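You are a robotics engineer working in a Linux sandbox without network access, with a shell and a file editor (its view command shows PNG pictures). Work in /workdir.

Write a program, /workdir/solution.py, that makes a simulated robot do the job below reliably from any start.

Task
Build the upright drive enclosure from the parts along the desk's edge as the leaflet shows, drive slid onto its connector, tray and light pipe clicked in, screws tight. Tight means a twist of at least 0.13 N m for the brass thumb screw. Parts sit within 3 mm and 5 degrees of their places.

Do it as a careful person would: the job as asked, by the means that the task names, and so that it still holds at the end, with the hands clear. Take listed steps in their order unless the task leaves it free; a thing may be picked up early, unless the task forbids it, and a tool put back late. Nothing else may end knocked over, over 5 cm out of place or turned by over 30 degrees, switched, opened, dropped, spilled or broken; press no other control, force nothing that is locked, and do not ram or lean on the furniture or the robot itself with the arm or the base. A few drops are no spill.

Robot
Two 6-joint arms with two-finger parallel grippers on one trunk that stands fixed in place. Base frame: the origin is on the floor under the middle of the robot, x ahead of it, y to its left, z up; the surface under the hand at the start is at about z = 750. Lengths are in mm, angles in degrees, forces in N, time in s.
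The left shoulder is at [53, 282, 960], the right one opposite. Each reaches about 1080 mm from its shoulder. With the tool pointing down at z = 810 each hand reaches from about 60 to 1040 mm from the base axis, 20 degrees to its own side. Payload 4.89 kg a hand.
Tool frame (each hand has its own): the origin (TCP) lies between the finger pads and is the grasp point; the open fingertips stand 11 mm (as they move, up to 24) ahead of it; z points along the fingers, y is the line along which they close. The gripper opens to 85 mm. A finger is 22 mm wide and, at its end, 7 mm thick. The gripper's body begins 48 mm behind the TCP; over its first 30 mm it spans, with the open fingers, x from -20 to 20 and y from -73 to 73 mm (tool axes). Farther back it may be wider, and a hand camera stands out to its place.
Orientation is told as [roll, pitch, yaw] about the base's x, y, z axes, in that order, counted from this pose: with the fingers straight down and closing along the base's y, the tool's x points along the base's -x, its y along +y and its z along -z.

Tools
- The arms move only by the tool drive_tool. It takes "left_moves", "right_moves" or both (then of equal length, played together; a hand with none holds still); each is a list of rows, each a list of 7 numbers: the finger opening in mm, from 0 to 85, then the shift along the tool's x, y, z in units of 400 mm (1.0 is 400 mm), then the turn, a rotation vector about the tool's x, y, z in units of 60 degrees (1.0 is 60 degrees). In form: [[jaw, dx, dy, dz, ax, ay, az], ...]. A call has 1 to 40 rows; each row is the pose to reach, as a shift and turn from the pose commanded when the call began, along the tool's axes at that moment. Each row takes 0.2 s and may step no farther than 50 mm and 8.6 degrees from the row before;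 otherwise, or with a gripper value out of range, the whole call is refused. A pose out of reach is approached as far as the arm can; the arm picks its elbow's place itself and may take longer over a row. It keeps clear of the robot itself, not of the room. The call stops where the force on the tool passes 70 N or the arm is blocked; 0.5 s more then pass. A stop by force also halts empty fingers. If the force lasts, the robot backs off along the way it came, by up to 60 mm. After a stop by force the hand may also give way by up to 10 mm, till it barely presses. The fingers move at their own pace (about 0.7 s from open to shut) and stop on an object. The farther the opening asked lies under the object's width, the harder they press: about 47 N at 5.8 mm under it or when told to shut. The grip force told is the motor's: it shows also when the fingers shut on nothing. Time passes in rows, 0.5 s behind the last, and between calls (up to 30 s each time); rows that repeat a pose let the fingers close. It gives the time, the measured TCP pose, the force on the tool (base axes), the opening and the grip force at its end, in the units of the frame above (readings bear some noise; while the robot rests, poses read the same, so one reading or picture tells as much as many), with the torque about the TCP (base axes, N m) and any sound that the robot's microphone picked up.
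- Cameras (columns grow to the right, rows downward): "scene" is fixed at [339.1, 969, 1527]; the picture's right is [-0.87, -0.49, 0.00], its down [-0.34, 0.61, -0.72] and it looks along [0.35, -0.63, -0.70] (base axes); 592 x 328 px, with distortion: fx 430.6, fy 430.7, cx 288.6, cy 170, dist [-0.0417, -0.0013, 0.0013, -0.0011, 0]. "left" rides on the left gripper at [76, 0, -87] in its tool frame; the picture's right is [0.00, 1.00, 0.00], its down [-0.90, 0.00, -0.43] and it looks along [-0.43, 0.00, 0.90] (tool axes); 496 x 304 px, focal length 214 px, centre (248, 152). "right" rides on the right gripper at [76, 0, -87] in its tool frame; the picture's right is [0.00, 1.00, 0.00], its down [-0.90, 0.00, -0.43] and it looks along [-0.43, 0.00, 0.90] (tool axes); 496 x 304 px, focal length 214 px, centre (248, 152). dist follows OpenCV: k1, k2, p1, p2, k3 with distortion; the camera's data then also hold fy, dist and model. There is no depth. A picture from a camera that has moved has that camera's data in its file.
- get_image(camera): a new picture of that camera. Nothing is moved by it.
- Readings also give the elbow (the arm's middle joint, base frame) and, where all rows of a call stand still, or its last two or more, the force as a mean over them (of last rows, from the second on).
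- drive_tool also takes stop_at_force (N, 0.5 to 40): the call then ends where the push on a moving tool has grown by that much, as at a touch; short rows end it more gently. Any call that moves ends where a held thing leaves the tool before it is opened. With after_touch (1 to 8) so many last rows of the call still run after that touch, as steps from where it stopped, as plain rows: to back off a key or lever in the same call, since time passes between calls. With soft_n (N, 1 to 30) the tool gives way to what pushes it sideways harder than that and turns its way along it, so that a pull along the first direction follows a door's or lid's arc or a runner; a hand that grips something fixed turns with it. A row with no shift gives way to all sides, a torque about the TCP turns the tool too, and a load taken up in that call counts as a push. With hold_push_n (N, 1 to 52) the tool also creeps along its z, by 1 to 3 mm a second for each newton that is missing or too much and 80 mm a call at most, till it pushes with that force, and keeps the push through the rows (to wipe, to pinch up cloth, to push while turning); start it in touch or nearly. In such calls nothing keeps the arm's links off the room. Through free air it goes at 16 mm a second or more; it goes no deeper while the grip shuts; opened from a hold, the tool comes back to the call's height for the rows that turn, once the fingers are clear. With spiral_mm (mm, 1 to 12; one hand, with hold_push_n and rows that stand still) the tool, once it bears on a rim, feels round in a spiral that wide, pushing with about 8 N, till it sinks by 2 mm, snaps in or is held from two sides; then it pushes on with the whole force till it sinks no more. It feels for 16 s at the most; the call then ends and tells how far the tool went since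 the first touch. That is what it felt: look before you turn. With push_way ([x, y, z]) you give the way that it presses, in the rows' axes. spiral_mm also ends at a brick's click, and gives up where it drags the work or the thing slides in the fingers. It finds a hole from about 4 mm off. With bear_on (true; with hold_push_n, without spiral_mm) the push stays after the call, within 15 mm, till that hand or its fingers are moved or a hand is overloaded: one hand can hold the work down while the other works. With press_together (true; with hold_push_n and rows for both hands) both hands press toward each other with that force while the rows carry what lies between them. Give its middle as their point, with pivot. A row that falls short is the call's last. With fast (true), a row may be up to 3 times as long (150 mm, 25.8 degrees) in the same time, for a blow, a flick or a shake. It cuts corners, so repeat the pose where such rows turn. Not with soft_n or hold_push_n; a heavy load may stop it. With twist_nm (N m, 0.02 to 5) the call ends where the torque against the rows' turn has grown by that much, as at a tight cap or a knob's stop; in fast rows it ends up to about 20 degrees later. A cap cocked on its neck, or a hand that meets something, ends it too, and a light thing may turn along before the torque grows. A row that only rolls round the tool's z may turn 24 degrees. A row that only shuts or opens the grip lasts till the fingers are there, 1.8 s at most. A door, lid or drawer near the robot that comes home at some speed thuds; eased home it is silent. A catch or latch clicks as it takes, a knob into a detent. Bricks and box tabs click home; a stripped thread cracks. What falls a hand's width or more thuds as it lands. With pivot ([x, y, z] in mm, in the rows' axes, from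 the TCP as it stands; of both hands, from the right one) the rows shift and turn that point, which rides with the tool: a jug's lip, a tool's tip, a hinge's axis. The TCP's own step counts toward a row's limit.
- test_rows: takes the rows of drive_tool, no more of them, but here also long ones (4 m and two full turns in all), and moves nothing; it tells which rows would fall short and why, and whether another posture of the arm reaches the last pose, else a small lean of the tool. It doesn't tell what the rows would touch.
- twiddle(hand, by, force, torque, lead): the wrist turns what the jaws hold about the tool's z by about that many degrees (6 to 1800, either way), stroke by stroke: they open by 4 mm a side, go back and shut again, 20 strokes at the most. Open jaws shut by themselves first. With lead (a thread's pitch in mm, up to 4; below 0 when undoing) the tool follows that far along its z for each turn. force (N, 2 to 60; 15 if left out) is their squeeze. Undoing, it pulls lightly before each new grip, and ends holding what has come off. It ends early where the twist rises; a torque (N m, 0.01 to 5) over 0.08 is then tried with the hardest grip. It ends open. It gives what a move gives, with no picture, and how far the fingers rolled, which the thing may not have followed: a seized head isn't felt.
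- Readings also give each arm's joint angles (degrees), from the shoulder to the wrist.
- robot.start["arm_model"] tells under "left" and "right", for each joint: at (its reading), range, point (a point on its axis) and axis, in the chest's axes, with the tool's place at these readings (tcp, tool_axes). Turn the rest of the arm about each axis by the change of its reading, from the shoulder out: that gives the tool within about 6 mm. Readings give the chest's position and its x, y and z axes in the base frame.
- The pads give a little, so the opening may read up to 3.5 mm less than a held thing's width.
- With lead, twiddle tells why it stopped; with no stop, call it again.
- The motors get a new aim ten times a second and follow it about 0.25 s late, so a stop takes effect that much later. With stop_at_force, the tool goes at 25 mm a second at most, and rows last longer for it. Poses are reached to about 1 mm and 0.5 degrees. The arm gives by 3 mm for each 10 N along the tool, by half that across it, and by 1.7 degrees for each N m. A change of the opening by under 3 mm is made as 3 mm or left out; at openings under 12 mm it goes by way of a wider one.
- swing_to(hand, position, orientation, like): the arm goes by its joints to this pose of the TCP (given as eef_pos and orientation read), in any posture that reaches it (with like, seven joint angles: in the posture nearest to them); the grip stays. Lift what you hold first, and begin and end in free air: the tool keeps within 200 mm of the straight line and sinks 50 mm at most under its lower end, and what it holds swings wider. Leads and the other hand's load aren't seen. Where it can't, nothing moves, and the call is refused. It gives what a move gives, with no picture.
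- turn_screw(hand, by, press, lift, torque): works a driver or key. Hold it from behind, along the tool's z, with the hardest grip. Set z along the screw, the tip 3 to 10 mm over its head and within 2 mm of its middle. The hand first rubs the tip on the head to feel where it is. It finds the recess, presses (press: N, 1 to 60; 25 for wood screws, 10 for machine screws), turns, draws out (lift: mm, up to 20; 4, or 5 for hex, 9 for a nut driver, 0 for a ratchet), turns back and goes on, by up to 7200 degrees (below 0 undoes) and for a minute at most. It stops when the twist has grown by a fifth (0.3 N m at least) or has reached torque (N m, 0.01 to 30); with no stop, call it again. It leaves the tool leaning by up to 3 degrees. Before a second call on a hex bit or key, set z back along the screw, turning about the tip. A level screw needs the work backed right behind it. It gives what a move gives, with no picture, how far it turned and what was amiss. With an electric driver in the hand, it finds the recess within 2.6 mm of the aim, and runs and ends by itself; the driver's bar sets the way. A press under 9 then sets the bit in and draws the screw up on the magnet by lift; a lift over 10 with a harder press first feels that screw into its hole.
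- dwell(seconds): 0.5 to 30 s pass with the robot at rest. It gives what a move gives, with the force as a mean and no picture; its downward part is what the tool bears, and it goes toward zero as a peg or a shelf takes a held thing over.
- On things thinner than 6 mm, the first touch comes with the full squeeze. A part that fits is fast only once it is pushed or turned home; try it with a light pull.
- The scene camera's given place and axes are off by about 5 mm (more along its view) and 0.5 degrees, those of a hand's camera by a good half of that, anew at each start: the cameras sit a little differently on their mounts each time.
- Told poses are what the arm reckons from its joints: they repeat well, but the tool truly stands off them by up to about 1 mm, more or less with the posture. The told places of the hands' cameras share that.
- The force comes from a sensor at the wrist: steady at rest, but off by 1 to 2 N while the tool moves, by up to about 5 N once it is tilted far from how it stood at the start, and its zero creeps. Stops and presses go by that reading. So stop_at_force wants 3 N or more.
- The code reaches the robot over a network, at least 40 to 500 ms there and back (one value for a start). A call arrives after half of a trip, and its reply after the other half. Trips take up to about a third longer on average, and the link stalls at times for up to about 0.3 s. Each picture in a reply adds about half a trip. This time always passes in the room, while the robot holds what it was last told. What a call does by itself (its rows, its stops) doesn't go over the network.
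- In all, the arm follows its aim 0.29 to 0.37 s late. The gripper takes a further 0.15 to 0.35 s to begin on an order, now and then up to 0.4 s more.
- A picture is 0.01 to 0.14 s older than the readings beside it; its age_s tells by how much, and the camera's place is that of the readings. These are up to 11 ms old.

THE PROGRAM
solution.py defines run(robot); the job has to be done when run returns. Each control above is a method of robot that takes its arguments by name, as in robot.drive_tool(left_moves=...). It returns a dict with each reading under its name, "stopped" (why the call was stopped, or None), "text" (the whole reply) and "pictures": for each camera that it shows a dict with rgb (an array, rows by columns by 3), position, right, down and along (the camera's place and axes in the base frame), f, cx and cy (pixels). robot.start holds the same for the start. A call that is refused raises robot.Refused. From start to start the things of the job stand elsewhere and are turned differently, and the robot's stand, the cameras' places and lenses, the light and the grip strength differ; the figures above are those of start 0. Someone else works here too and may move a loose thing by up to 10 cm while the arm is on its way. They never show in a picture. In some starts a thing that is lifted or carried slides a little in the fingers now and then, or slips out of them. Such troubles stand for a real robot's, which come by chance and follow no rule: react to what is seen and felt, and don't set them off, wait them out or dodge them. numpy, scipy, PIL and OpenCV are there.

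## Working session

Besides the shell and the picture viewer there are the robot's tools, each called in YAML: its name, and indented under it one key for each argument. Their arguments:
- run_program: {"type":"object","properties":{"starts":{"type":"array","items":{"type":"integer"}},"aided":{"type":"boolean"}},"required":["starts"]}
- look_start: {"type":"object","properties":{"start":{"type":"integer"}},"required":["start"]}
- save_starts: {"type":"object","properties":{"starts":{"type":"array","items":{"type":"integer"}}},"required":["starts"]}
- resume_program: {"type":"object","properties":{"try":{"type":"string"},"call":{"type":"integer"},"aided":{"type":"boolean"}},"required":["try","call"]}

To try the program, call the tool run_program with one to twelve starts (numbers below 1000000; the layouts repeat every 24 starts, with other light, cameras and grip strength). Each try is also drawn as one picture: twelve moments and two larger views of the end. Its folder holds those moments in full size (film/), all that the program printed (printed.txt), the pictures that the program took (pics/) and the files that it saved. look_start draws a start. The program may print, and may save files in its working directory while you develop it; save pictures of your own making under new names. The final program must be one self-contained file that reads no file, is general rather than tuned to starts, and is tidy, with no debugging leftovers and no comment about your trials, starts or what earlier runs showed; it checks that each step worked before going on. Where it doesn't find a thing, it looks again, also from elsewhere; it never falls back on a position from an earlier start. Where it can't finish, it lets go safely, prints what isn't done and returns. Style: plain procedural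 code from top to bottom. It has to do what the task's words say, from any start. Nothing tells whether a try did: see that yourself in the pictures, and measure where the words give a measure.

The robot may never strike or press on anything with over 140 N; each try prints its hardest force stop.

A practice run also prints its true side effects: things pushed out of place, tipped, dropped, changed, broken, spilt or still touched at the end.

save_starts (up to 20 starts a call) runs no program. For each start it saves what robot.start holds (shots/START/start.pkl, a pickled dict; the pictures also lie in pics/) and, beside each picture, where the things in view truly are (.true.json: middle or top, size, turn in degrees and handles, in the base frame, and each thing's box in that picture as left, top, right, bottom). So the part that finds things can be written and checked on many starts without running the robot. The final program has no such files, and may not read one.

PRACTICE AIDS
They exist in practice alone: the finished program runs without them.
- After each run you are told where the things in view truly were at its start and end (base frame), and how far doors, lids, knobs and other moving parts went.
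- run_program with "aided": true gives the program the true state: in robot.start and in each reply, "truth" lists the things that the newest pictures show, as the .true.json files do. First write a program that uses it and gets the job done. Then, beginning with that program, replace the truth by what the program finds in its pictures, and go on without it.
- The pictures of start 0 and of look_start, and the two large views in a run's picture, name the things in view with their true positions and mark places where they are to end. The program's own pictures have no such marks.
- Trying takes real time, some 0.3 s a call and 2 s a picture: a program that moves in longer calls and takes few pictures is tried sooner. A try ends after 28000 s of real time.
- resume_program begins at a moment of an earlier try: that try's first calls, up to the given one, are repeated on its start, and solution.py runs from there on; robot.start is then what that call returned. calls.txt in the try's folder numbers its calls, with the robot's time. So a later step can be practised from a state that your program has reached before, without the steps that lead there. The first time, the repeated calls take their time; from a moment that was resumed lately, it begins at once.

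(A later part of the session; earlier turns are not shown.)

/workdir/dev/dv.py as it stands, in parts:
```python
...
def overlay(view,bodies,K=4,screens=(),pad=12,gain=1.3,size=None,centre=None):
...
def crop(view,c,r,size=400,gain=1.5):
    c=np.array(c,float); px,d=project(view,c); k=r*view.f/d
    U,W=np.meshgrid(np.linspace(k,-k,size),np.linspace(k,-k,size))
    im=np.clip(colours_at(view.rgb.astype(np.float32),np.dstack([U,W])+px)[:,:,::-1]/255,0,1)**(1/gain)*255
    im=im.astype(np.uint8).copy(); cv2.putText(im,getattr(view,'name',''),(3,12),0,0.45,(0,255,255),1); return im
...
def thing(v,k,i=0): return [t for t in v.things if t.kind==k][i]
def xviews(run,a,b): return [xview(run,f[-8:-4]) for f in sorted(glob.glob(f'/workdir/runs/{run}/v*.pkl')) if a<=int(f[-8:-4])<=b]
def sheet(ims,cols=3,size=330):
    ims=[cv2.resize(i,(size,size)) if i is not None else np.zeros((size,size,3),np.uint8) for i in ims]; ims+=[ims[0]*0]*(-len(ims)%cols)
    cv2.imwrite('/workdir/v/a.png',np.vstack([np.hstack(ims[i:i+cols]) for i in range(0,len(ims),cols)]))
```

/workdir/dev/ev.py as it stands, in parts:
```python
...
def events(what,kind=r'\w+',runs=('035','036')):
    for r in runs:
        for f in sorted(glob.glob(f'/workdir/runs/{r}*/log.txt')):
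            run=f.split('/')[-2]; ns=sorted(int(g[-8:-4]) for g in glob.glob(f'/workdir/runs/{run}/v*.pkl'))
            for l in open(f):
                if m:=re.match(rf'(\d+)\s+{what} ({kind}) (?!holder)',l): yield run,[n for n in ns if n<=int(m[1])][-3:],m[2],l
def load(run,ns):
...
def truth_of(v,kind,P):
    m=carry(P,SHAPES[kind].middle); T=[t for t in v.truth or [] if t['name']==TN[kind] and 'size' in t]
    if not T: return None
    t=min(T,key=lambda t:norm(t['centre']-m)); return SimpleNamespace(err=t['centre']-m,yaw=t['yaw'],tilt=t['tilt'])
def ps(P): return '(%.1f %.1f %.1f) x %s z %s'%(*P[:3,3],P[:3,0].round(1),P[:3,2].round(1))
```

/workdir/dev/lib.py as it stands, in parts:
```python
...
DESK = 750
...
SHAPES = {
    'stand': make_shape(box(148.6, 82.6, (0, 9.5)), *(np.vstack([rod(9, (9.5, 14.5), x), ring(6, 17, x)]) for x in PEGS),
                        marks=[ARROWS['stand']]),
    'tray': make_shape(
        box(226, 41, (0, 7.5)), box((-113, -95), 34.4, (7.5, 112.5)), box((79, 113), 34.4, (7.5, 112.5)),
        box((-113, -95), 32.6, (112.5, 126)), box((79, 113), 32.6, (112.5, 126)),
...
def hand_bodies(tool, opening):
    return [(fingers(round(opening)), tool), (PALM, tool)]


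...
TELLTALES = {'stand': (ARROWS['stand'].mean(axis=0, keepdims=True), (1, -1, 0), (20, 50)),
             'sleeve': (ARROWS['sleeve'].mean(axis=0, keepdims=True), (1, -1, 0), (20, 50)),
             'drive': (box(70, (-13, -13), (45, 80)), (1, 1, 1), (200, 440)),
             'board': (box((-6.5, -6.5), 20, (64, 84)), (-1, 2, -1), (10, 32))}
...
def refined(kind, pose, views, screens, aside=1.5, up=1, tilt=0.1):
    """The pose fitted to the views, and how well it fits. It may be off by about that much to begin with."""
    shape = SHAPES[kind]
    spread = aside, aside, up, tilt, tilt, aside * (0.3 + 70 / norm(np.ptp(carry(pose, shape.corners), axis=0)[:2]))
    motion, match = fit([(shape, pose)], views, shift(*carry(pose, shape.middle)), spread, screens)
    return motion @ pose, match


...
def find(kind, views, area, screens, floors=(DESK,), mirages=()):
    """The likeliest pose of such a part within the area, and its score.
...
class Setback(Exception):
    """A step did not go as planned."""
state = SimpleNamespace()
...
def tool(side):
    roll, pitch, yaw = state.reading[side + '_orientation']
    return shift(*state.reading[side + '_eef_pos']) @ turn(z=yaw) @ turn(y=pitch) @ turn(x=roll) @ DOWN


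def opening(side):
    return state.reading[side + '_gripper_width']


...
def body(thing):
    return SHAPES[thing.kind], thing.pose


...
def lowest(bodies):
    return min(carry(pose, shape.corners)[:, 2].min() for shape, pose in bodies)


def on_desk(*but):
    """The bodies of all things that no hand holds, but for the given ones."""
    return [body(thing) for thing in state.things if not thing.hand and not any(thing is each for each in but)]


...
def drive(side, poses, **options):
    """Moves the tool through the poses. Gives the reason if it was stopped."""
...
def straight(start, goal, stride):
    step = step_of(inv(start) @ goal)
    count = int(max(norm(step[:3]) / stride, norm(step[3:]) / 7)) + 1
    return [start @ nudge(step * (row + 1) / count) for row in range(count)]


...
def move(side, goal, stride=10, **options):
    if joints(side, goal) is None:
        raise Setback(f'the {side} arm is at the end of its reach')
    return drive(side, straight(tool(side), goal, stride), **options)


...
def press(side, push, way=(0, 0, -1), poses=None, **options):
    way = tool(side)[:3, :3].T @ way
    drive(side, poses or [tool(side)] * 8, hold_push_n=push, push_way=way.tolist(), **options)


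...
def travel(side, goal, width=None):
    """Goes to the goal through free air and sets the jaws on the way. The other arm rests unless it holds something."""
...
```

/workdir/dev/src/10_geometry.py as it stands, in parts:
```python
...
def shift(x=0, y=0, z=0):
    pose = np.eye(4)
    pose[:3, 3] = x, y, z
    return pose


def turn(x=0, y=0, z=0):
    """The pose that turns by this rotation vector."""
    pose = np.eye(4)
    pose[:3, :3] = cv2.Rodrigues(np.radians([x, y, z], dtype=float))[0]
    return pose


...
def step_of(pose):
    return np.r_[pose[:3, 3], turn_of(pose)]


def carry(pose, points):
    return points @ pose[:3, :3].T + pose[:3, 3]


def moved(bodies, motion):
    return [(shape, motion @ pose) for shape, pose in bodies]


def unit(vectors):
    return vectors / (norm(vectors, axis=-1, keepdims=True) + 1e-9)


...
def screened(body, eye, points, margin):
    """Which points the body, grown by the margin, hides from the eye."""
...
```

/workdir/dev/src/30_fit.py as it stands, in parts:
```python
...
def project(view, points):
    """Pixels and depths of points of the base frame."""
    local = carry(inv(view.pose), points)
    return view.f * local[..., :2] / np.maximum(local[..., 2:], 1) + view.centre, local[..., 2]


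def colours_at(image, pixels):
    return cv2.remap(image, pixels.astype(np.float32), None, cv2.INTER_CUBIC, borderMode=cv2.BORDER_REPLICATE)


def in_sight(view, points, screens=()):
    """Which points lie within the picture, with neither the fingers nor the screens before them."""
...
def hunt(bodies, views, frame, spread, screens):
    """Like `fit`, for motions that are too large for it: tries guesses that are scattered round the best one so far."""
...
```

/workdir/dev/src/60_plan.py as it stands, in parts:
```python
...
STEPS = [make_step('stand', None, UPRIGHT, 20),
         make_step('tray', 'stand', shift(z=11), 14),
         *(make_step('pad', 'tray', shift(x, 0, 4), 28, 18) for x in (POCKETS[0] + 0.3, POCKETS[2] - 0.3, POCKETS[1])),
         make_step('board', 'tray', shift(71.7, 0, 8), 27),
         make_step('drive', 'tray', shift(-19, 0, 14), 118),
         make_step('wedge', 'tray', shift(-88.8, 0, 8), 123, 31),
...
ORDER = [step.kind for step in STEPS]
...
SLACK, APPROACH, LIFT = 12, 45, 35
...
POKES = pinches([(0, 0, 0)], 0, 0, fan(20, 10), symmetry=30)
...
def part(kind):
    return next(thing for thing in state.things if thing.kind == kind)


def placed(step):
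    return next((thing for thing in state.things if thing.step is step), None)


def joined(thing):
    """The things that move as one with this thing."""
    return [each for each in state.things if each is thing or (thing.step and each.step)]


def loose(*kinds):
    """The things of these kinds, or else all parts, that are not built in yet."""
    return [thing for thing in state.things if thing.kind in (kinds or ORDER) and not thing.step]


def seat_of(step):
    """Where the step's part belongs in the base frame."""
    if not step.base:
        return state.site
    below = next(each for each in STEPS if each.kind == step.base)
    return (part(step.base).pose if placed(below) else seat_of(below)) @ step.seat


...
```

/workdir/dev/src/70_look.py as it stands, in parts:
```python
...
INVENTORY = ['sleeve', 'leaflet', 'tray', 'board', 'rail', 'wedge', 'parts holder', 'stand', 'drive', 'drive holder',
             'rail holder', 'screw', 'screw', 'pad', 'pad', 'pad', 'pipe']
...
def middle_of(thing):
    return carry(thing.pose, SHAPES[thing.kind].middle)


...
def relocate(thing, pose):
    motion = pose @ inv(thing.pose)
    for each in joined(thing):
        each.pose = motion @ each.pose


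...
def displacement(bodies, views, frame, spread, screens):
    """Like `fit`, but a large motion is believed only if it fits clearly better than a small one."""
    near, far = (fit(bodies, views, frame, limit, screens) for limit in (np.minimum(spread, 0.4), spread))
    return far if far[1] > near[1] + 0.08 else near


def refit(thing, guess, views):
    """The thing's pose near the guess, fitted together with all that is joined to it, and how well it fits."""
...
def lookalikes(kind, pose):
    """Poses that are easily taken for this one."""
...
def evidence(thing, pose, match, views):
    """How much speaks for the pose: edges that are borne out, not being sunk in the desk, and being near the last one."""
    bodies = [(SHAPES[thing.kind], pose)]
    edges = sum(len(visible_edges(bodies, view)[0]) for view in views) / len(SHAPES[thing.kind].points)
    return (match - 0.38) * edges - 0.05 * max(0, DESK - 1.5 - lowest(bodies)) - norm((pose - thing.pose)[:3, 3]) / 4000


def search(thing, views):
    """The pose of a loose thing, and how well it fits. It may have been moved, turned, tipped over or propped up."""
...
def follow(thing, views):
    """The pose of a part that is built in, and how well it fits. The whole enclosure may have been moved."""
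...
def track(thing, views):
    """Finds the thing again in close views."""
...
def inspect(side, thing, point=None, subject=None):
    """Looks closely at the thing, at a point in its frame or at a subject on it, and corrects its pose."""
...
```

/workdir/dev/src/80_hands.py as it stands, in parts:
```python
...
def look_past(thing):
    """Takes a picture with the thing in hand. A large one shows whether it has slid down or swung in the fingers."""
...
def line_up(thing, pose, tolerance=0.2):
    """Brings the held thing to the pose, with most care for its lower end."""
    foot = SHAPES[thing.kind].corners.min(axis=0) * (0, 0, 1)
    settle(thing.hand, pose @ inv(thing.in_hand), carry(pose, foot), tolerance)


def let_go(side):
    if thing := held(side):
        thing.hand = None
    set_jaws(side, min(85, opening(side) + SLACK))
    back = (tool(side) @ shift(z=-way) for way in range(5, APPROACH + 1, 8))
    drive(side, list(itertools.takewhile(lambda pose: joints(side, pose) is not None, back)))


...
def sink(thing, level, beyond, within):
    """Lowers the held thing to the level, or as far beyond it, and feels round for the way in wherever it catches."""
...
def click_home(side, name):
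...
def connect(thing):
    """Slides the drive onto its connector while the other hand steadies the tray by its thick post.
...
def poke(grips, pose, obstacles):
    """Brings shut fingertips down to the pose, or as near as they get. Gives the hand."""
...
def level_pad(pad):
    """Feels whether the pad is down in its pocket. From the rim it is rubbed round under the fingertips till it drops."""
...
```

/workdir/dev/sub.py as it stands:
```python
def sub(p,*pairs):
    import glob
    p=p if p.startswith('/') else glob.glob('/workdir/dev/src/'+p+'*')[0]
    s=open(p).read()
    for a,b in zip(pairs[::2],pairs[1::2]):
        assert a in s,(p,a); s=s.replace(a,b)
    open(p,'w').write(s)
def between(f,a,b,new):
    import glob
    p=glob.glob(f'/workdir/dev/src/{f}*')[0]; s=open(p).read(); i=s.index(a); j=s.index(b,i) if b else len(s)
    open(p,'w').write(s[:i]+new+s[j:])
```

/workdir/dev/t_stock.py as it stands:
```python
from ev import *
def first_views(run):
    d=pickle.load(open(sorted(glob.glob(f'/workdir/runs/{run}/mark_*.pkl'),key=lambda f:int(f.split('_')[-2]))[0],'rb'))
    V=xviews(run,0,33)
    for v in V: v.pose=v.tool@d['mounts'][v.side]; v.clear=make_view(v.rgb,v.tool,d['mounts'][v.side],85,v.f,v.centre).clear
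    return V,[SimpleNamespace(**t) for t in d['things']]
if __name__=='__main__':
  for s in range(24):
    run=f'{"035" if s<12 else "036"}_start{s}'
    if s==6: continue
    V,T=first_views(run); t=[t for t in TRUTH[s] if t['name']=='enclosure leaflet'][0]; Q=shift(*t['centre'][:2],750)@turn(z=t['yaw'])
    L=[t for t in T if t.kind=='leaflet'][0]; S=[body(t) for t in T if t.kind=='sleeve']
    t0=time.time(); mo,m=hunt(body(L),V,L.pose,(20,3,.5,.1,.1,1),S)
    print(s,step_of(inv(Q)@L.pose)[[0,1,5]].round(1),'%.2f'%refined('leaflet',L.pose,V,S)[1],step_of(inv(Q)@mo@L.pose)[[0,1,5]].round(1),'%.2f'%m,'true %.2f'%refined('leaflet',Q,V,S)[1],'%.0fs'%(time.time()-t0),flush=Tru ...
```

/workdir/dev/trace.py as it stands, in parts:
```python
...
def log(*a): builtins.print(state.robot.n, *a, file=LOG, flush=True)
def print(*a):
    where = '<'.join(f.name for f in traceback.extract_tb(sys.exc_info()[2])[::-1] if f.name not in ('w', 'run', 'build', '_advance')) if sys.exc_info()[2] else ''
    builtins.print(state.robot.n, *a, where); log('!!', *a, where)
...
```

```bash
cd /workdir && cat > /tmp/e2.py <<'EOF'
from sub import sub, between
between('70','def follow(','def track(','''def follow(thing, views):
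    """The pose of a part that is built in, and how well it fits. The whole enclosure may have been dragged or moved."""
    leader, middle, group = refit(thing, thing.pose, views), middle_of(thing), joined(thing)
    if leader[1] > 0.45:
        return leader
    drag, _ = hunt([body(each) for each in group], views, shift(*middle), (12, 12, 0.3, 0.1, 0.1, 6), on_desk(*group))
    marker = min(group, key=lambda each: INVENTORY.index(each.kind))
    found, _ = find(marker.kind, views, (middle[:2] - 120, middle[:2] + 120), on_desk(*group), [marker.pose[2, 3]])
    motions = [drag] if found is None else [drag, found @ inv(marker.pose)]
    rival = max((refit(thing, motion @ thing.pose, views) for motion in motions), key=score_of)
    return rival if rival[1] > leader[1] + 0.06 else leader


''')
sub('70','''    again = bool(state.things)
''','''    again = bool(state.things)
    if stand := placed(STEPS[0]):
        relocate(stand, follow(stand, views)[0])
''','''        if kind not in ORDER:
            pose = shift(*pose[:2, 3], DESK)''','''        if kind == 'leaflet':
            pose = hunt([(SHAPES[kind], pose)], views, pose, (20, 3, 0.5, 0.1, 0.1, 1), on_desk())[0] @ pose
            pose, _ = refined(kind, pose, views, on_desk())
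        if kind not in ORDER:
            pose = shift(*pose[:2, 3], DESK)''')
EOF
dev/py /tmp/e2.py; cat > /tmp/t.py <<'EOF'
from ev import *
V=load('036_start15',[421,423]); t=part('tray'); t0=time.time()
P,m=follow(t,V); print(m,truth_of(V[-1],'tray',P),ps(P),time.time()-t0)
V=xviews('036_start15',383,419); load('036_start15',[int(V[-1].name)]); print(len(V)); t=part('stand'); t0=time.time()
P,m=follow(t,V); P=P@inv(t.pose)@part('tray').pose; print(m,[truth_of(v,'tray',P) for v in V if truth_of(v,'tray',P)][0],ps(P),time.time()-t0)
EOF
dev/py /tmp/t.py; dev/lg 036_start19 530 600 'track|MOVE|!!|inhand|confirm|spir' | tail -32
```

```text
0.6212342239387475 namespace(err=array([ 0.29,  0.32, -0.98]), yaw=95.0, tilt=0) (727.0 15.6 761.0) x [-0.1  1.  -0. ] z [-0.  0.  1.] 13.654210329055786
15
0.5349275790096522 namespace(err=array([-0.2 ,  0.49, -0.23]), yaw=95.0, tilt=0) (727.3 15.5 760.2) x [-0.1  1.  -0. ] z [-0.  0.  1.] 56.62032699584961
534 MOVE screw : screw (637.4 -133.5 761.1 yaw 0.3 up [-0. -0.]) left z [ 0. 0. -1.] at [-0. 0. 26.4] 
541 track sleeve 0.82 moved [-1.1 1.4 -0.8 0.1 -0.1 0.6] (763.5 37.2 769.2 yaw 120.6 up [-0.1 0. ]) TRUE-mid [ 0.5 -0.3 -0.2] yaw 121 tilt 0
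545 track screw 0.31 moved [ 0. 0. -0. 0. -0. 0.] (637.4 -133.5 761.1 yaw 0.3 up [-0. -0.]) TRUE-mid [-10.4 97.5 -0.6] yaw 15 tilt 180
545 !! Setback: the screw is not where it was. track<track<inspect<pick_up<advance<advance<<genexpr>
583 track screw 0.57 moved [ -0.5 0.6 0.3 -0. -0. -120. ] (626.8 -34.9 751.1 yaw -119.9 up [0. 0.]) TRUE-mid [ 0.2 -1.1 9.4] yaw 15 tilt 180
583 MOVE screw : screw (626.8 -34.9 751.1 yaw -119.9 up [0. 0.]) left z [ 0. 0. -1.] at [-0. 0. 26.4] 
589 track sleeve 0.84 moved [-0.3 0.1 -0.8 0. 0. -0. ] (763.7 36.8 768.4 yaw 120.6 up [-0.1 0.1]) TRUE-mid [0.3 0. 0.6] yaw 121 tilt 0
595 track screw 0.67 moved [ 0.7 0.5 -0.8 -0. 0. 0. ] (626.8 -35.8 750.2 yaw -119.9 up [ 0. -0.]) TRUE-mid [ 0.2 -0.3 10.3] yaw 15 tilt 180
597 confirm screw True [-0.2 -0.2 -0.1 0. -0. 0. ] 0.75 [-0.2 -0.2 -0.1 -0. -0. 0.1] 0.76 [-0.1 -0.1 -0.3 -0. -0. 0. ] 0.69
```

```bash
cd /workdir && cat > /tmp/e3.py <<'EOF'
from sub import sub, between
sub('70','''         'wedge': (52, [turn(x=180)]), 'sleeve': (60, [turn(x=180)])}''','''         'wedge': (52, [turn(x=180)]), 'sleeve': (60, [turn(x=180)]), 'screw': (6, [turn(x=180)]),
         'pipe': (5.5, [turn(x=180)])}''')
EOF
dev/py /tmp/e3.py; cat > /tmp/t.py <<'EOF'
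from ev import *
for ns in (543,545),(581,583),(593,595):
    fs=sorted(int(g[-8:-4]) for g in glob.glob('/workdir/runs/036_start19/v*.pkl')); ns=[n for n in fs if n<=ns[1]][-2:]
    V=load('036_start19',ns); t=min(loose('screw'),key=lambda t:norm(t.pose[:2,3]-(630,-80))); t0=time.time()
    P,m=search(t,V); print(ns,m,truth_of(V[-1],'screw',P),ps(P),time.time()-t0)
EOF
dev/py /tmp/t.py; dev/lg 036_start19 597 700 'track|MOVE|!!|confirm|put_down>feel|grasp>set' | head -22;  dev/lg 036_start13 500 900 'misfit|MOVE|!!' | tail
```

```text
[543, 545] 0.15529289873765695 namespace(err=array([ 4.84,  3.96, -6.38]), yaw=15.0, tilt=180) (622.2 -40.0 767.9) x [ 1. -0. -0.] z [-0.  0. -1.] 5.73586893081665
[581, 583] 0.5332666954432003 namespace(err=array([ 0.2 , -0.95, -0.76]), yaw=15.0, tilt=180) (626.8 -35.0 762.3) x [1. 0. 0.] z [ 0. -0. -1.] 1.200434923171997
[592, 595] 0.4658311405505071 namespace(err=array([ 0.29,  0.26, -0.86]), yaw=15.0, tilt=180) (626.7 -36.3 762.4) x [-0.5 -0.9  0. ] z [-0. -0. -1.] 1.2830448150634766
597 confirm screw True [-0.2 -0.2 -0.1 0. -0. 0. ] 0.75 [-0.2 -0.2 -0.1 -0. -0. 0.1] 0.76 [-0.1 -0.1 -0.3 -0. -0. 0. ] 0.69
598 . pick_up>grasp>settle l 4 [626.8 -35.2 806.6] [0.1 -0.3 -29.7] F [0.7 0.6 -0.6] w 31.1
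599 . pick_up>grasp>settle l 1 [626.3 -36.2 806.5] [0.1 -0.2 -29.7] F [0.8 1.1 -1.2] w 31.1
601 . pick_up>grasp>set_jaws l 4 [626.8 -35.5 775.8] [-0.4 -0.1 -30.2] F [0.7 0.6 -0.1] w 19.3
604 confirm sleeve True [-0.1 -0.2 0.4 -0.1 0.2 -0.1] 0.67 [-0.2 -0.2 0.6 -0.1 0.2 -0.1] 0.67 [ 0.1 0.1 0.2 -0. 0. 0. ] 0.80
606 !! Setback: the screw meets nothing. sink_pins<fit_in<advance<advance<<genexpr>
616 . free_hands>put_down>feel l 15 [632.2 -0.8 776.4] [0.3 0.1 -30.4] F [1.0 0.3 -0.5] w 19.3
616 !! Setback: the screw meets nothing. put_down<free_hands
626 . free_hands>put_down>feel l 15 [631.6 -0.3 776.4] [-0.2 0.1 -29.9] F [0.6 0.3 -1.2] w 19.3
626 !! Setback: the screw meets nothing. put_down<free_hands
633 . free_hands>put_down>feel l 15 [631.7 0.3 776.5] [0.1 -0.4 -29.9] F [0.9 0.5 -1.4] w 19.3
638 !! Not fitted: screw pipe. 
833 . misfit>inspect>travel r 1 [691.4 -14.6 947.4] [0.1 -0.2 91.2] F [-0.2 -0.2 -0.2] w 23.8
834 . misfit>inspect>travel r 38 [666.0 -30.2 936.8] [14.7 26.6 -116.4] F [-0.3 -1.2 -0.5] w 85.3
836 . misfit>inspect>travel r 22 [665.6 -29.8 937.4] [17.3 -24.9 -4.1] F [-0.3 -1.5 -0.6] w 85.3
837 misfit rail [ 0.4 -0.3 -0.4 0.3 -0.1 -0.1] ['.64' '.68'] [ 0.5 -0.2 -0.5 1.9 -0.1 -0.1] 0.68 TRUE-mid [-0.5 -0.9 0.6] yaw 91 tilt 0
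837 MOVE sleeve : sleeve (845.3 182.4 749.8 yaw -93.3 up [-0.1 0.2]) left z [ 0. 0. -1.] at [ -0. 0. 120.6] 
865 . misfit>inspect>travel l 1 [684.5 -29.6 934.4] [0.0 -0.1 -88.6] F [-0.9 -2.1 0.3] w 52.9
866 . misfit>inspect>travel l 38 [661.0 -12.1 941.1] [-13.4 27.0 116.8] F [1.1 -2.7 -1.1] w 85.3
868 . misfit>inspect>travel l 22 [660.5 -12.2 939.9] [-18.7 -24.0 3.9] F [0.6 -3.3 -0.6] w 85.3
869 misfit sleeve [-0. 0.2 0.1 0.3 0. 0.1] ['.78' '.78'] [-0. 0.2 0.1 0.3 0. 0.1] 0.78 TRUE-mid [-0. 0.7 0.3] yaw -89 tilt 0
869 MOVE screw : screw (739.4 -532.1 760.4 yaw -0.4 up [-0. -0.]) right z [ 0. 0. -1.] at [-0. 0. 26.4] 
```

```bash
cd /workdir; grep -h -E "^[0-9]+ +misfit (pipe|screw|wedge|board|rail|drive|sleeve) " runs/03[56]_*/log.txt | sed 's/, / /g; s/  */ /g' | awk '{k=$3; for(i=1;i<=NF;i++) if($i=="TRUE-mid") m=$(i-1); a[k]=a[k]" "m} END{for(k in a) print k, a[k]}'; grep -h -E "^[0-9]+ +misfit pipe " runs/03[56]_*/log.txt | sed 's/, / /g; s/  */ /g' | cut -c1-150
```

```text
wedge  0.70 0.71 0.76 0.62 0.71 0.68 0.69 0.83 0.78 0.74 0.77 0.69 0.63 0.61 0.76 0.69 0.69 0.81
pipe  0.55 0.55 0.54 0.67 0.44 0.56 0.56 0.69 0.57 0.40 0.25 0.47 0.51 0.37 0.50 0.59
board  0.49 0.57 0.61 0.59 0.52 0.57 0.61 0.61 0.53 0.49 0.61 0.40 0.38 0.40 0.53 0.50 0.57 0.46
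rail  0.85 0.79 0.86 0.83 0.84 0.85 0.76 0.87 0.84 0.89 0.68 0.80 0.78 0.80 0.81 0.81 0.82 0.82
drive  0.55 0.60 0.70 0.57 0.63 0.70 0.61 0.66 0.72 0.63 0.63 0.58 0.70 0.65 0.59 0.62 0.67 0.66 0.57
sleeve  0.78 0.85 0.74 0.74 0.78 0.79 0.84 0.78 0.81 0.77 0.78 0.81 0.78 0.70 0.75 0.80 0.81
916 misfit pipe [-0.2 0.1 0.4 -0. -0. -0. ] ['.55' '.52'] [-0.2 0.1 0.4 -0. -0. -0. ] 0.55 TRUE-mid [-0.1 0.4 1.2] yaw -168 tilt 0
781 misfit pipe [-0. 0.2 0.5 -0. -0. 0. ] ['.52' '.55'] [ 0. 0.2 1. -0.8 0.4 0. ] 0.55 TRUE-mid [-0. 0.7 1.5] yaw 153 tilt 0
678 misfit pipe [-0.1 -0.1 0.6 -0. -0. 0. ] ['.51' '.54'] [-0.2 -0.1 1. -0.7 -0.3 0. ] 0.54 TRUE-mid [0.1 0.1 1.2] yaw 150 tilt 0
710 misfit pipe [-0.4 0.3 0.6 -0. -0. -0. ] ['.67' '.67'] [-0.4 0.3 0.6 -0. -0. -0. ] 0.67 TRUE-mid [-0. 0.3 1.3] yaw 146 tilt 0
652 misfit pipe [-0.2 0. 0.4 -0. -0. 0. ] ['.44' '.43'] [-0.2 0. 0.4 -0. -0. 0. ] 0.44 TRUE-mid [-1. 1.2 1.9] yaw -178 tilt 0
598 misfit pipe [ 0.2 0.2 0.3 0. -0. 0. ] ['.54' '.55'] [ 0.3 0.3 -3.9 -0. 0.7 0. ] 0.56 TRUE-mid [0.5 0.9 1.1] yaw -151 tilt 0
667 misfit pipe [-0.1 -0.3 0.6 0. 0. 0. ] ['.51' '.56'] [-0.1 -0.2 1. -0.6 0.6 -0. ] 0.56 TRUE-mid [ 0.1 -0.2 1.4] yaw -168 tilt 0
776 misfit pipe [ 0. 0.1 0.5 -0. 0. -0. ] ['.66' '.69'] [-0. 0. 0.8 -0.6 0.3 -0. ] 0.69 TRUE-mid [ 0.2 -0.3 1.3] yaw 149 tilt 0
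787 misfit pipe [-0.6 0.1 0.5 -0. -0. -0. ] ['.55' '.57'] [-0.7 0.1 0.7 -0.1 -0. -0. ] 0.57 TRUE-mid [0.8 1.8 1.2] yaw -175 tilt 0
747 misfit pipe [-0.2 0.1 0.6 0. -0. 0. ] ['.33' '.40'] [-0.4 -0.1 1.1 0.5 -0.9 0. ] 0.40 TRUE-mid [-0.1 0.4 1.5] yaw -178 tilt 0
1001 misfit pipe None ['.18' '.25'] [-0.2 -0. 1.1 0.4 0.2 -0. ] 0.25 TRUE-mid [-0.3 -0.5 1.5] yaw -162 tilt 0
678 misfit pipe [-0.1 0.4 0.7 -0. -0. -0. ] ['.43' '.47'] [-0.1 0.2 1.2 1. 0.6 -0. ] 0.47 TRUE-mid [ 0.7 -0.1 1.1] yaw -174 tilt 0
708 misfit pipe [ 0.1 -0.3 0.6 0. 0. -0. ] ['.51' '.50'] [ 0.1 -0.3 0.6 0. 0. -0. ] 0.51 TRUE-mid [0.5 0. 0.4] yaw -159 tilt 0
732 misfit pipe [ 0.3 -0.1 0.5 0. 0. -0. ] ['.36' '.37'] [ 0.3 0.1 1. 2.1 -0.1 -0. ] 0.37 TRUE-mid [ 0.9 -0.5 1.5] yaw -167 tilt 0
694 misfit pipe [-0.1 0. 0.3 -0. -0. 0. ] ['.47' '.50'] [-0.2 -0. 0.6 -1.6 -1.4 -0. ] 0.50 TRUE-mid [0. 0.4 2. ] yaw 178 tilt 0
653 misfit pipe [-0.3 -0.2 0.8 -0. 0. 0. ] ['.55' '.59'] [-0.4 0. 1.2 -1.3 -0.1 0. ] 0.59 TRUE-mid [-0.6 0.6 0.1] yaw 116 tilt 0
```

```bash
cd /workdir && cat > /tmp/t.py <<'EOF'
from ev import *
def m_of(V,P):
    sh=SHAPES['pipe']; fr=P@shift(z=11); R=[]
    for z in range(0,31,5):
        g=fr@shift(z=z)@inv(fr); mo,m=displacement([(sh,g@P)],V,g@fr,(1.5,.4,1.5,6,6,1),[body(t) for t in state.things if t.kind!='pipe']); R.append((round(m-.08*bool(z),2),round(step_of(inv(fr)@mo@g@fr)[2],1)))
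    return max(R)
ims=[]
for run,ns,k,l in events('misfit','pipe'):
    L=[int(x.split()[0]) for x in open(f'/workdir/runs/{run}/log.txt') if ' track sleeve' in x and int(x.split()[0])<ns[-1]]
    fs=sorted(int(g[-8:-4]) for g in glob.glob(f'/workdir/runs/{run}/v*.pkl'))
    V=load(run,[n for n in fs if n<=L[-1]][-2:]); s=part('sleeve'); track(s,V); a=m_of(V,seat_of(STEPS[-1])); c=crop(V[0],seat_of(STEPS[-1])[:3,3],25,gain=1)
    V=load(run,ns[-2:]); s=part('sleeve'); track(s,V); b=m_of(V,seat_of(STEPS[-1])); print(run,'absent',*a,'present',*b)
    if b[0]<.42: ims+=[c]+[crop(v,seat_of(STEPS[-1])[:3,3],25,gain=1) for v in V]
sheet(ims,3,250)
EOF
dev/py /tmp/t.py
```

```text
035_start0 absent 0.07 -0.0 present 0.56 0.4
035_start10 absent 0.05 -0.0 present 0.52 0.5
035_start11 absent 0.14 -1.6 present 0.49 0.6
035_start3 absent 0.14 -0.1 present 0.67 0.6
035_start4 absent 0.04 -0.1 present 0.46 0.4
035_start5 absent 0.15 -1.5 present 0.54 0.3
035_start7 absent 0.1 -0.1 present 0.51 0.6
035_start8 absent 0.09 -0.1 present 0.66 0.5
035_start9 absent 0.1 0.1 present 0.55 0.5
036_start12 absent 0.02 -0.1 present 0.34 0.6
036_start13 absent 0.04 -0.1 present 0.19 0.2
036_start14 absent 0.06 -0.0 present 0.43 0.7
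036_start16 absent 0.13 0.1 present 0.5 0.6
036_start17 absent 0.14 -0.1 present 0.36 0.5
036_start18 absent 0.1 0.2 present 0.46 0.3
036_start22 absent 0.06 -0.1 present 0.55 0.8
```

View /workdir/v/a.png

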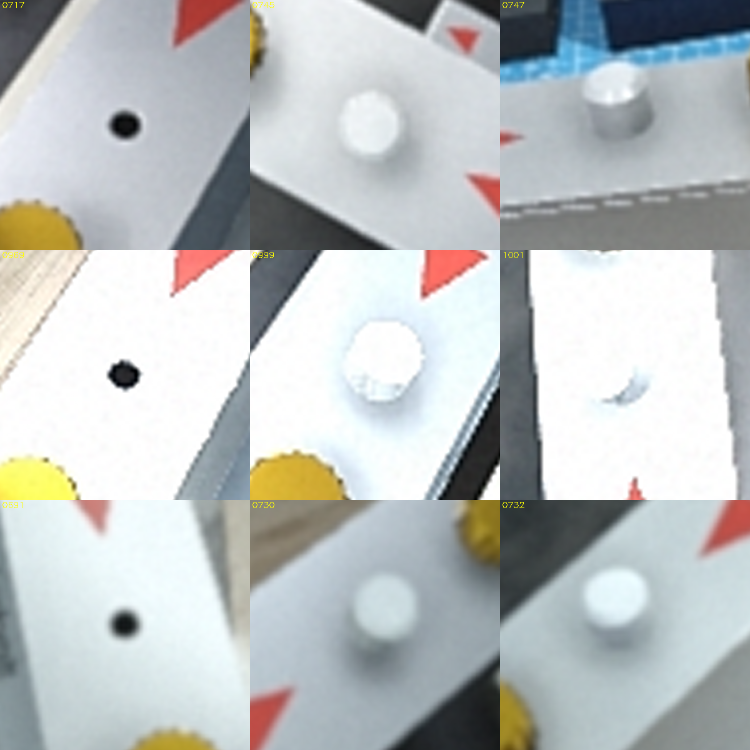

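```bash
cd /workdir && cat > /tmp/e4.py <<'EOF'
from sub import sub, between
sub('80',", 'screw': (4, 4, 8), 'pipe': (4, 4, 8)}",", 'screw': (4, 4, 8)}")
between('80','def put_down(','def sink(','''def touch_down(side):
    """Lowers the hand until its load, or else its fingers, meet something."""
    depth = lowest(hand_bodies(tool(side), opening(side))) - DESK + 4
    drive(side, straight(tool(side), shift(z=-depth) @ tool(side), 2), stop_at_force=6)


def put_down(thing, pose):
    """Stands the held thing on the desk. If it touches early, it may have slid in the fingers, and is tried once more."""
    side = thing.hand
    for _ in range(2):
        travel(side, shift(z=25) @ pose @ inv(thing.in_hand))
        look_past(thing)
        line_up(thing, shift(z=18) @ pose, 0.5)
        touch_down(side)
        if thing.pose[2, 3] < pose[2, 3] + 6:
            break
    thing.doubted, thing.pose = abs(thing.pose[2, 3] - pose[2, 3]) > 6, pose
    let_go(side)


''')
between('80','def click_home(','def connect(','''def click_home(side):
    """Presses down ever harder until there is a click. Tells whether there was one."""
    for push in 15, 30, 45, 52:
        press(side, push)
        if state.clicked:
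            break
    press(side, 1)
    return state.clicked


''')
sub('80','''    if kind == 'tray':
        click_home(side, kind)
    elif kind == 'pad':''','''    if kind == 'tray' and not click_home(side):
        raise Setback('the tray does not click in')
    if kind == 'pad':''',
'''        thing.pose, thing.step, thing.doubted = motion @ thing.pose, None, True
        raise Setback(f'the {thing.kind} is not in its seat')
    return error
''','''        thing.pose = motion @ thing.pose
        raise unseat(thing, 'is not in its seat')
    return error
''','''def misfit(thing):''','''def unseat(thing, reason):
    """Notes that a part which seemed to be placed is still loose."""
    thing.step, thing.doubted = None, True
    return Setback(f'the {thing.kind} {reason}')


def misfit(thing):''','''    elif thing.kind == 'pipe':
        side = poke(POKES, seat_of(thing.step) @ shift(z=11), on_desk(thing))
        click_home(side, thing.kind)
        move(side, shift(z=LIFT) @ tool(side))
''','','''        return level_pad(thing)
''','''        return level_pad(thing)
    if thing.kind == 'pipe':
        return press_pipe(thing)
''','''def finish(thing):''','''def press_pipe(pipe):
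    """Clicks the light pipe home. It is white on white: what shows that it is there is that its dark hole is covered."""
    for view in inspect(pipe.side, part('sleeve'), subject=pipe):
        spots = carry(seat_of(pipe.step), np.array([[(0, y, 0) for y in (0, -13, 13)]]))
        hole, *beside = colours_at(view.rgb, project(view, spots)[0])[0].mean(axis=1)
        if hole < 0.33 * max(beside) and in_sight(view, spots[0], on_desk(pipe, part('sleeve')))[0]:
            raise unseat(pipe, 'is not in its hole')
    side = poke(POKES, seat_of(pipe.step) @ shift(z=11), on_desk(pipe))
    clicked = click_home(side)
    move(side, shift(z=LIFT) @ tool(side))
    if not clicked:
        raise unseat(pipe, 'does not click in')


def finish(thing):''','''                drive(side, straight(tool(side), shift(z=DESK - tool(side)[2, 3]) @ tool(side), 3), stop_at_force=6)
''','''                touch_down(side)
''')
EOF
dev/py /tmp/e4.py; cat > /tmp/t.py <<'EOF'
from ev import *
def r(V):
    o=[]
    for view in V:
        spots = carry(seat_of(STEPS[-1]), np.array([[(0, y, 0) for y in (0, -13, 13)]]))
        hole, *beside = colours_at(view.rgb, project(view, spots)[0])[0].mean(axis=1)
        o.append('%.2f%s'%(hole/max(beside),'' if in_sight(view,spots[0],on_desk(part('pipe'),part('sleeve')))[0] else 'x'))
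    return o
A=[];B=[]
for run,ns,k,l in events('misfit','pipe'):
    L=[int(x.split()[0]) for x in open(f'/workdir/runs/{run}/log.txt') if ' track sleeve' in x and int(x.split()[0])<ns[-1]]
    fs=sorted(int(g[-8:-4]) for g in glob.glob(f'/workdir/runs/{run}/v*.pkl'))
    V=load(run,[n for n in fs if n<=L[-1]][-2:]); track(part('sleeve'),V); A+=r(V)
    V=load(run,ns[-2:]); track(part('sleeve'),V); B+=r(V)
print('absent',*A); print('present',*B)
EOF
dev/py /tmp/t.py
cat > dev/t_track.py <<'EOF'
"""regression of search() over recorded track events of loose things"""
from ev import *
n=0; t0=time.time(); part_,parts=map(int,sys.argv[1].split('/'))
for i,(run,ns,k,l) in enumerate(events('track',*sys.argv[2:3],runs=sys.argv[3:] or ('035','036'))):
    if i%parts!=part_: continue
    V=load(run,ns[-2:]); xyz=np.array(re.search(r'\(([-\d. ]+) yaw',l)[1].split(),float)
    t=min((t for t in state.things if t.kind==k),key=lambda t:norm(t.pose[:3,3]-xyz))
    if t.step: continue
    P,m=search(t,V); tr=truth_of(V[-1],k,P) or truth_of(V[0],k,P); n+=1
    if not tr: continue
    yaw=np.degrees(np.arctan2(P[1,0],P[0,0])); tilt=np.degrees(np.arccos(P[2,2].clip(-1,1)))
    bad=k not in('board','drive') and abs(tilt-tr.tilt)>6
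    if k in('stand','sleeve','tray') and tr.tilt<10: bad|=abs((yaw-tr.yaw+180)%360-180)>2
    if k in('board','drive') and tilt<10: bad|=abs((yaw+90-tr.yaw+180)%360-180)>4
    if bad or m<.4 or norm(tr.err)>2.6: print(run,ns[-1],k,'%.2f'%m,ps(P),'err',tr.err.round(1),tr.yaw,tr.tilt,'BAD'*bool(bad),flush=True)
print(n,time.time()-t0)
EOF
(dev/py dev/t_track.py 0/2 > /tmp/o0 2>&1 & dev/py dev/t_track.py 1/2 > /tmp/o1 2>&1; wait); cat /tmp/o0 /tmp/o1 | sed 's/  */ /g'
```

```text
absent 0.11 0.13 0.11 0.13 0.17 0.11 0.15 0.12 0.16 0.14 0.13 0.14 0.10 0.14 0.16 0.12 0.14 0.09 0.10 0.12 0.16 0.09 0.15 0.14 0.10 0.11 0.10 0.08 0.12 0.01 0.11 0.10
present 1.27 1.10 1.15 0.65 0.77 0.99 1.23 0.60 1.16 1.07 1.35 0.78 1.40 0.50 1.14 0.70 1.24 1.27 1.08 0.61 1.00 1.00 1.13 0.61 0.67 0.95 1.06 0.87 0.83 0.97 1.18 0.73
036_start13 1042 pipe 0.26 (602.7 91.9 900.3) x [-0. -0. -1.] z [-0. -1. 0.] err [ 84.3 -191.9 -12.3] -162.0 0 BAD
036_start13 1085 pipe 0.52 (1014.2 -362.6 769.0) x [-0. -0. -1.] z [ 0.9 0.5 -0. ] err [-325.5 265.6 119. ] -162.0 0 BAD
036_start13 1093 pipe 0.33 (1017.4 -352.3 758.0) x [-0. -0. -1.] z [ 0.9 0.5 -0. ] err [-328.6 255.2 130. ] -162.0 0 BAD
036_start13 1101 pipe 0.32 (1025.5 -347.9 757.5) x [-0. -0. -1.] z [-0.9 -0.4 0. ] err [-340.3 249. 130.5] -162.0 0 BAD
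036_start13 1147 pipe 0.26 (1098.5 -545.7 782.9) x [ 0. -0. -1.] z [-0.1 -1. 0. ] err [-411.7 445.7 105.1] -162.0 0 BAD
036_start17 391 board 0.40 (868.3 -363.0 749.6) x [1. 0. 0.] z [-0. 0. 1.] err [-0.5 -1.1 0.4] 90.0 90 
198 401.2398624420166
035_start0 645 screw 0.38 (726.2 6.1 759.9) x [0. 0. 1.] z [ 0.5 -0.9 0. ] err [-0.5 -0.7 0.1] -150.0 90 
035_start0 710 screw 0.39 (732.1 -0.1 759.4) x [0. 0. 1.] z [-0.5 -0.9 0. ] err [0.1 0.5 0.6] 151.0 90 
035_start8 377 board 0.50 (729.6 -193.3 753.6) x [0.1 1. 0. ] z [ 0. -0. 1.] err [0.1 8.1 0.5] -3.0 87 BAD
036_start13 1038 pipe 0.42 (717.9 -24.3 899.0) x [-0.5 -0.9 0. ] z [-0. 0. -1.] err [-30.9 -73.7 -13. ] -162.0 0 BAD
036_start13 1046 pipe 0.31 (602.5 92.8 899.7) x [ 0. 0. -1.] z [0.4 0.9 0. ] err [ 85.2 -189. -11.7] -162.0 0 BAD
036_start13 1089 pipe 0.41 (1025.6 -348.1 757.4) x [-0. -0. -1.] z [-0.9 -0.4 0. ] err [-340.3 249.2 130.6] -162.0 0 BAD
036_start13 1141 pipe 0.26 (1005.8 -468.0 755.8) x [ 0. -0. -1.] z [-0.9 0.4 -0. ] err [-320.6 370.8 132.2] -162.0 0 BAD
036_start16 43 rail 0.66 (725.3 149.0 755.4) x [0.9 0.4 0. ] z [ 0.4 -0.9 -0. ] err [ 1.4 -3.3 0.6] 26.0 90 
036_start19 545 screw 0.16 (622.2 -40.0 767.9) x [ 1. -0. -0.] z [-0. 0. -1.] err [ 4.8 4. -6.4] 15.0 180 
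192 335.07788014411926
```

```bash
cd /workdir; cat > /tmp/t.py <<'EOF'
from ev import *
def contrast(c,views):
    spots,mix,lv=TELLTALES['board']; spots=carry(c,spots); seen=[]
    for view in views:
        o=in_sight(view,spots)&~screened((SHAPES['board'],c),view.pose[:3,3],spots,-0.05)
        seen+=list(colours_at(view.rgb,project(view,spots)[0][None])[0,o]@mix)
    return np.array(seen)
V=load('035_start8',[375,377]); t=part('board'); print(ps(t.pose),truth_of(V[-1],'board',t.pose))
P,m=lib.refit(t,t.pose,V); ims=[]
for g in [P]+lookalikes('board',P):
    Q,q=lib.refit(t,g,V); print(ps(Q),'%.2f'%q,'%.3f'%evidence(t,Q,q,V),contrast(Q,V),contrast(Q@turn(z=180),V))
Q,_=search(t,V); print(ps(Q))
sheet([crop(v,middle_of(t)+(0,0,20),55) for v in V]+[overlay(v,[(SHAPES['board'],X)],size=(400,400)) for X in (P,Q) for v in V],2,380)
EOF
dev/py /tmp/t.py
```

```text
(731.4 -191.9 753.9) x [-0. -1. -0.] z [-0. -0.  1.] namespace(err=array([-0.61,  0.07,  0.02]), yaw=-3.0, tilt=87)
(730.9 -191.6 753.9) x [-0. -1. -0.] z [-0. -0.  1.] 0.55 0.169 [] [10 31 19 25 10 31 19 25  6  7  5  5  6  7  5  5]
(730.3 -195.9 849.8) x [-0. -1. -0.] z [ 0.  0. -1.] 0.48 0.078 [] [25  9 12 14 25  9 12 14  6 10 10  6 10 10]
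(730.3 -196.1 849.7) x [0. 1. 0.] z [ 0.  0. -1.] 0.46 0.083 [26  8 11 14 26  8 11 14  6  9 10  6  9 10] []
(730.9 -191.7 753.8) x [0. 1. 0.] z [-0. -0.  1.] 0.49 0.139 [10 29 17 24 10 29 17 24  8  8  5  5  8  8  5  5] []
(726.3 -183.7 753.8) x [ 0.4 -0.9 -0.1] z [ 0.  -0.1  1. ] 0.26 -0.115 [ 7 12  5  6  7 12  5  6] [111 146   5  11 111 146   5  11]
(729.1 -192.4 754.0) x [ 0.8 -0.5 -0. ] z [ 0. -0.  1.] 0.15 -0.262 [66 64  0  6 66 64  0  6] [42 66  5  2 42 66  5  2]
(728.5 -193.4 753.9) x [ 1. -0. -0.] z [ 0. -0.  1.] 0.15 -0.279 [7 6 4 4 7 6 4 4] [142  91   8  10 142  91   8  10]
(729.2 -197.3 754.3) x [ 0.9  0.5 -0. ] z [ 0.1 -0.   1. ] 0.20 -0.256 [  4   7  50  13   4   7  50  13   7   3  15 144   7   3  15 144] []
(728.9 -195.2 753.9) x [ 0.5  0.8 -0. ] z [0. 0. 1.] 0.15 -0.324 [  5   5  38 119   5   5  38 119  11  11   6 136  11  11   6 136] []
(729.6 -193.3 753.6) x [0.1 1.  0. ] z [ 0. -0.  1.] 0.50 0.167 [ 3 29 17 38  3 29 17 38  6  8  6  5  6  8  6  5] []
(731.0 -195.6 753.8) x [-0.5  0.9 -0. ] z [-0.  0.  1.] 0.13 -0.263 [ 43 102   7   4  43 102   7   4] [ 53 115   3   4  53 115   3   4]
(732.1 -195.3 753.9) x [-0.8  0.5 -0. ] z [-0.  0.  1.] 0.15 -0.291 [ 28 151   7   5  28 151   7   5] [112 109   3   3 112 109   3   3]
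(726.7 -188.2 754.2) x [-1.   0.1 -0. ] z [-0.  0.  1.] 0.25 -0.152 [146   6   5 103 146   6   5 103] [99 56  5  5 99 56  5  5]
(736.0 -194.9 754.6) x [-0.9 -0.4 -0. ] z [-0. -0.  1.] 0.23 -0.175 [149 135  16  11 149 135  16  11] [ 2  3 40 23  2  3 40 23]
(731.1 -186.4 754.1) x [-0.5 -0.9 -0. ] z [-0. -0.  1.] 0.26 -0.117 [] [ 63 105  89 100  63 105  89 100   9   6  58 134   9   6  58 134]
(729.6 -193.3 753.6) x [0.1 1.  0. ] z [ 0. -0.  1.]
```

View /workdir/v/a.png

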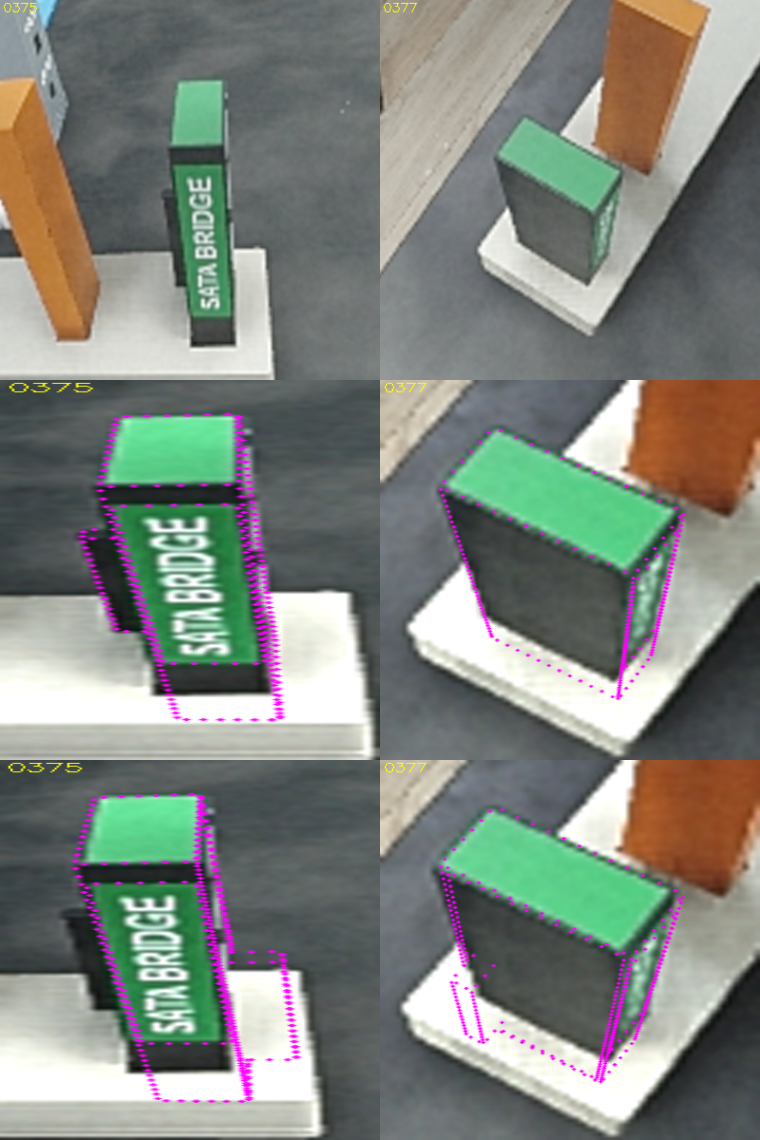

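```bash
cd /workdir && cat > /tmp/t.py <<'EOF'
from t_stock import *
def contrast(c,views,g):
    spots,mix,lv=TELLTALES['board']; spots=carry(c,spots); seen=[]
    for view in views:
        o=in_sight(view,spots)&(unit(view.pose[:3,3]-spots)@-c[:3,0]>g)
        seen+=list(colours_at(view.rgb,project(view,spots)[0][None])[0,o]@mix)
    return '%d/%d'%(np.mean(seen),np.median(seen)) if seen else '-'
F=[];B=[];SF=[];SB=[];done=set()
for run,ns,k,l in events('track','board'):
    V=load(run,ns[-2:]); t=part('board'); P,m=lib.refit(t,t.pose,V); tr=truth_of(V[-1],'board',P)
    if abs((np.degrees(np.arctan2(P[1,0],P[0,0]))+90-tr.yaw+180)%360-180)>20: P=P@turn(z=180)
    F.append(contrast(P,V,.2)); B.append(contrast(P@turn(z=180),V,.2))
    if run not in done:
        done.add(run); V,_=first_views(run); SF.append(contrast(P,V,.2)); SB.append(contrast(P@turn(z=180),V,.2))
print('front',*F); print('back',*B); print('sfront',*SF); print('sback',*SB)
EOF
dev/py /tmp/t.py
```

```text
front - - 30/30 - - 45/46 - - - 45/43 - 84/84 - - 56/1 - - - - 119/125 41/42 33/33 42/44 33/30 129/132 103/104 108/109 44/45 39/39 38/37 - - - 42/41 -
back 3/3 2/2 5/5 4/4 5/5 - - 5/5 5/5 - - - - - - 169/171 155/165 185/173 118/143 - 5/5 - 3/4 9/10 - - - - - 4/4 3/3 0/0 1/2 6/6 4/4
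sfront 41/43 53/53 57/58 48/48 58/58 44/46 48/48 48/50 50/49 41/45 70/73 44/41 40/40 45/44 44/47 42/43 38/41 45/45 44/49 45/47
sback 2/2 5/6 2/2 4/5 4/4 - 2/2 3/3 3/3 4/4 3/2 3/4 0/0 2/1 10/10 0/0 6/6 1/1 - 0/1
```

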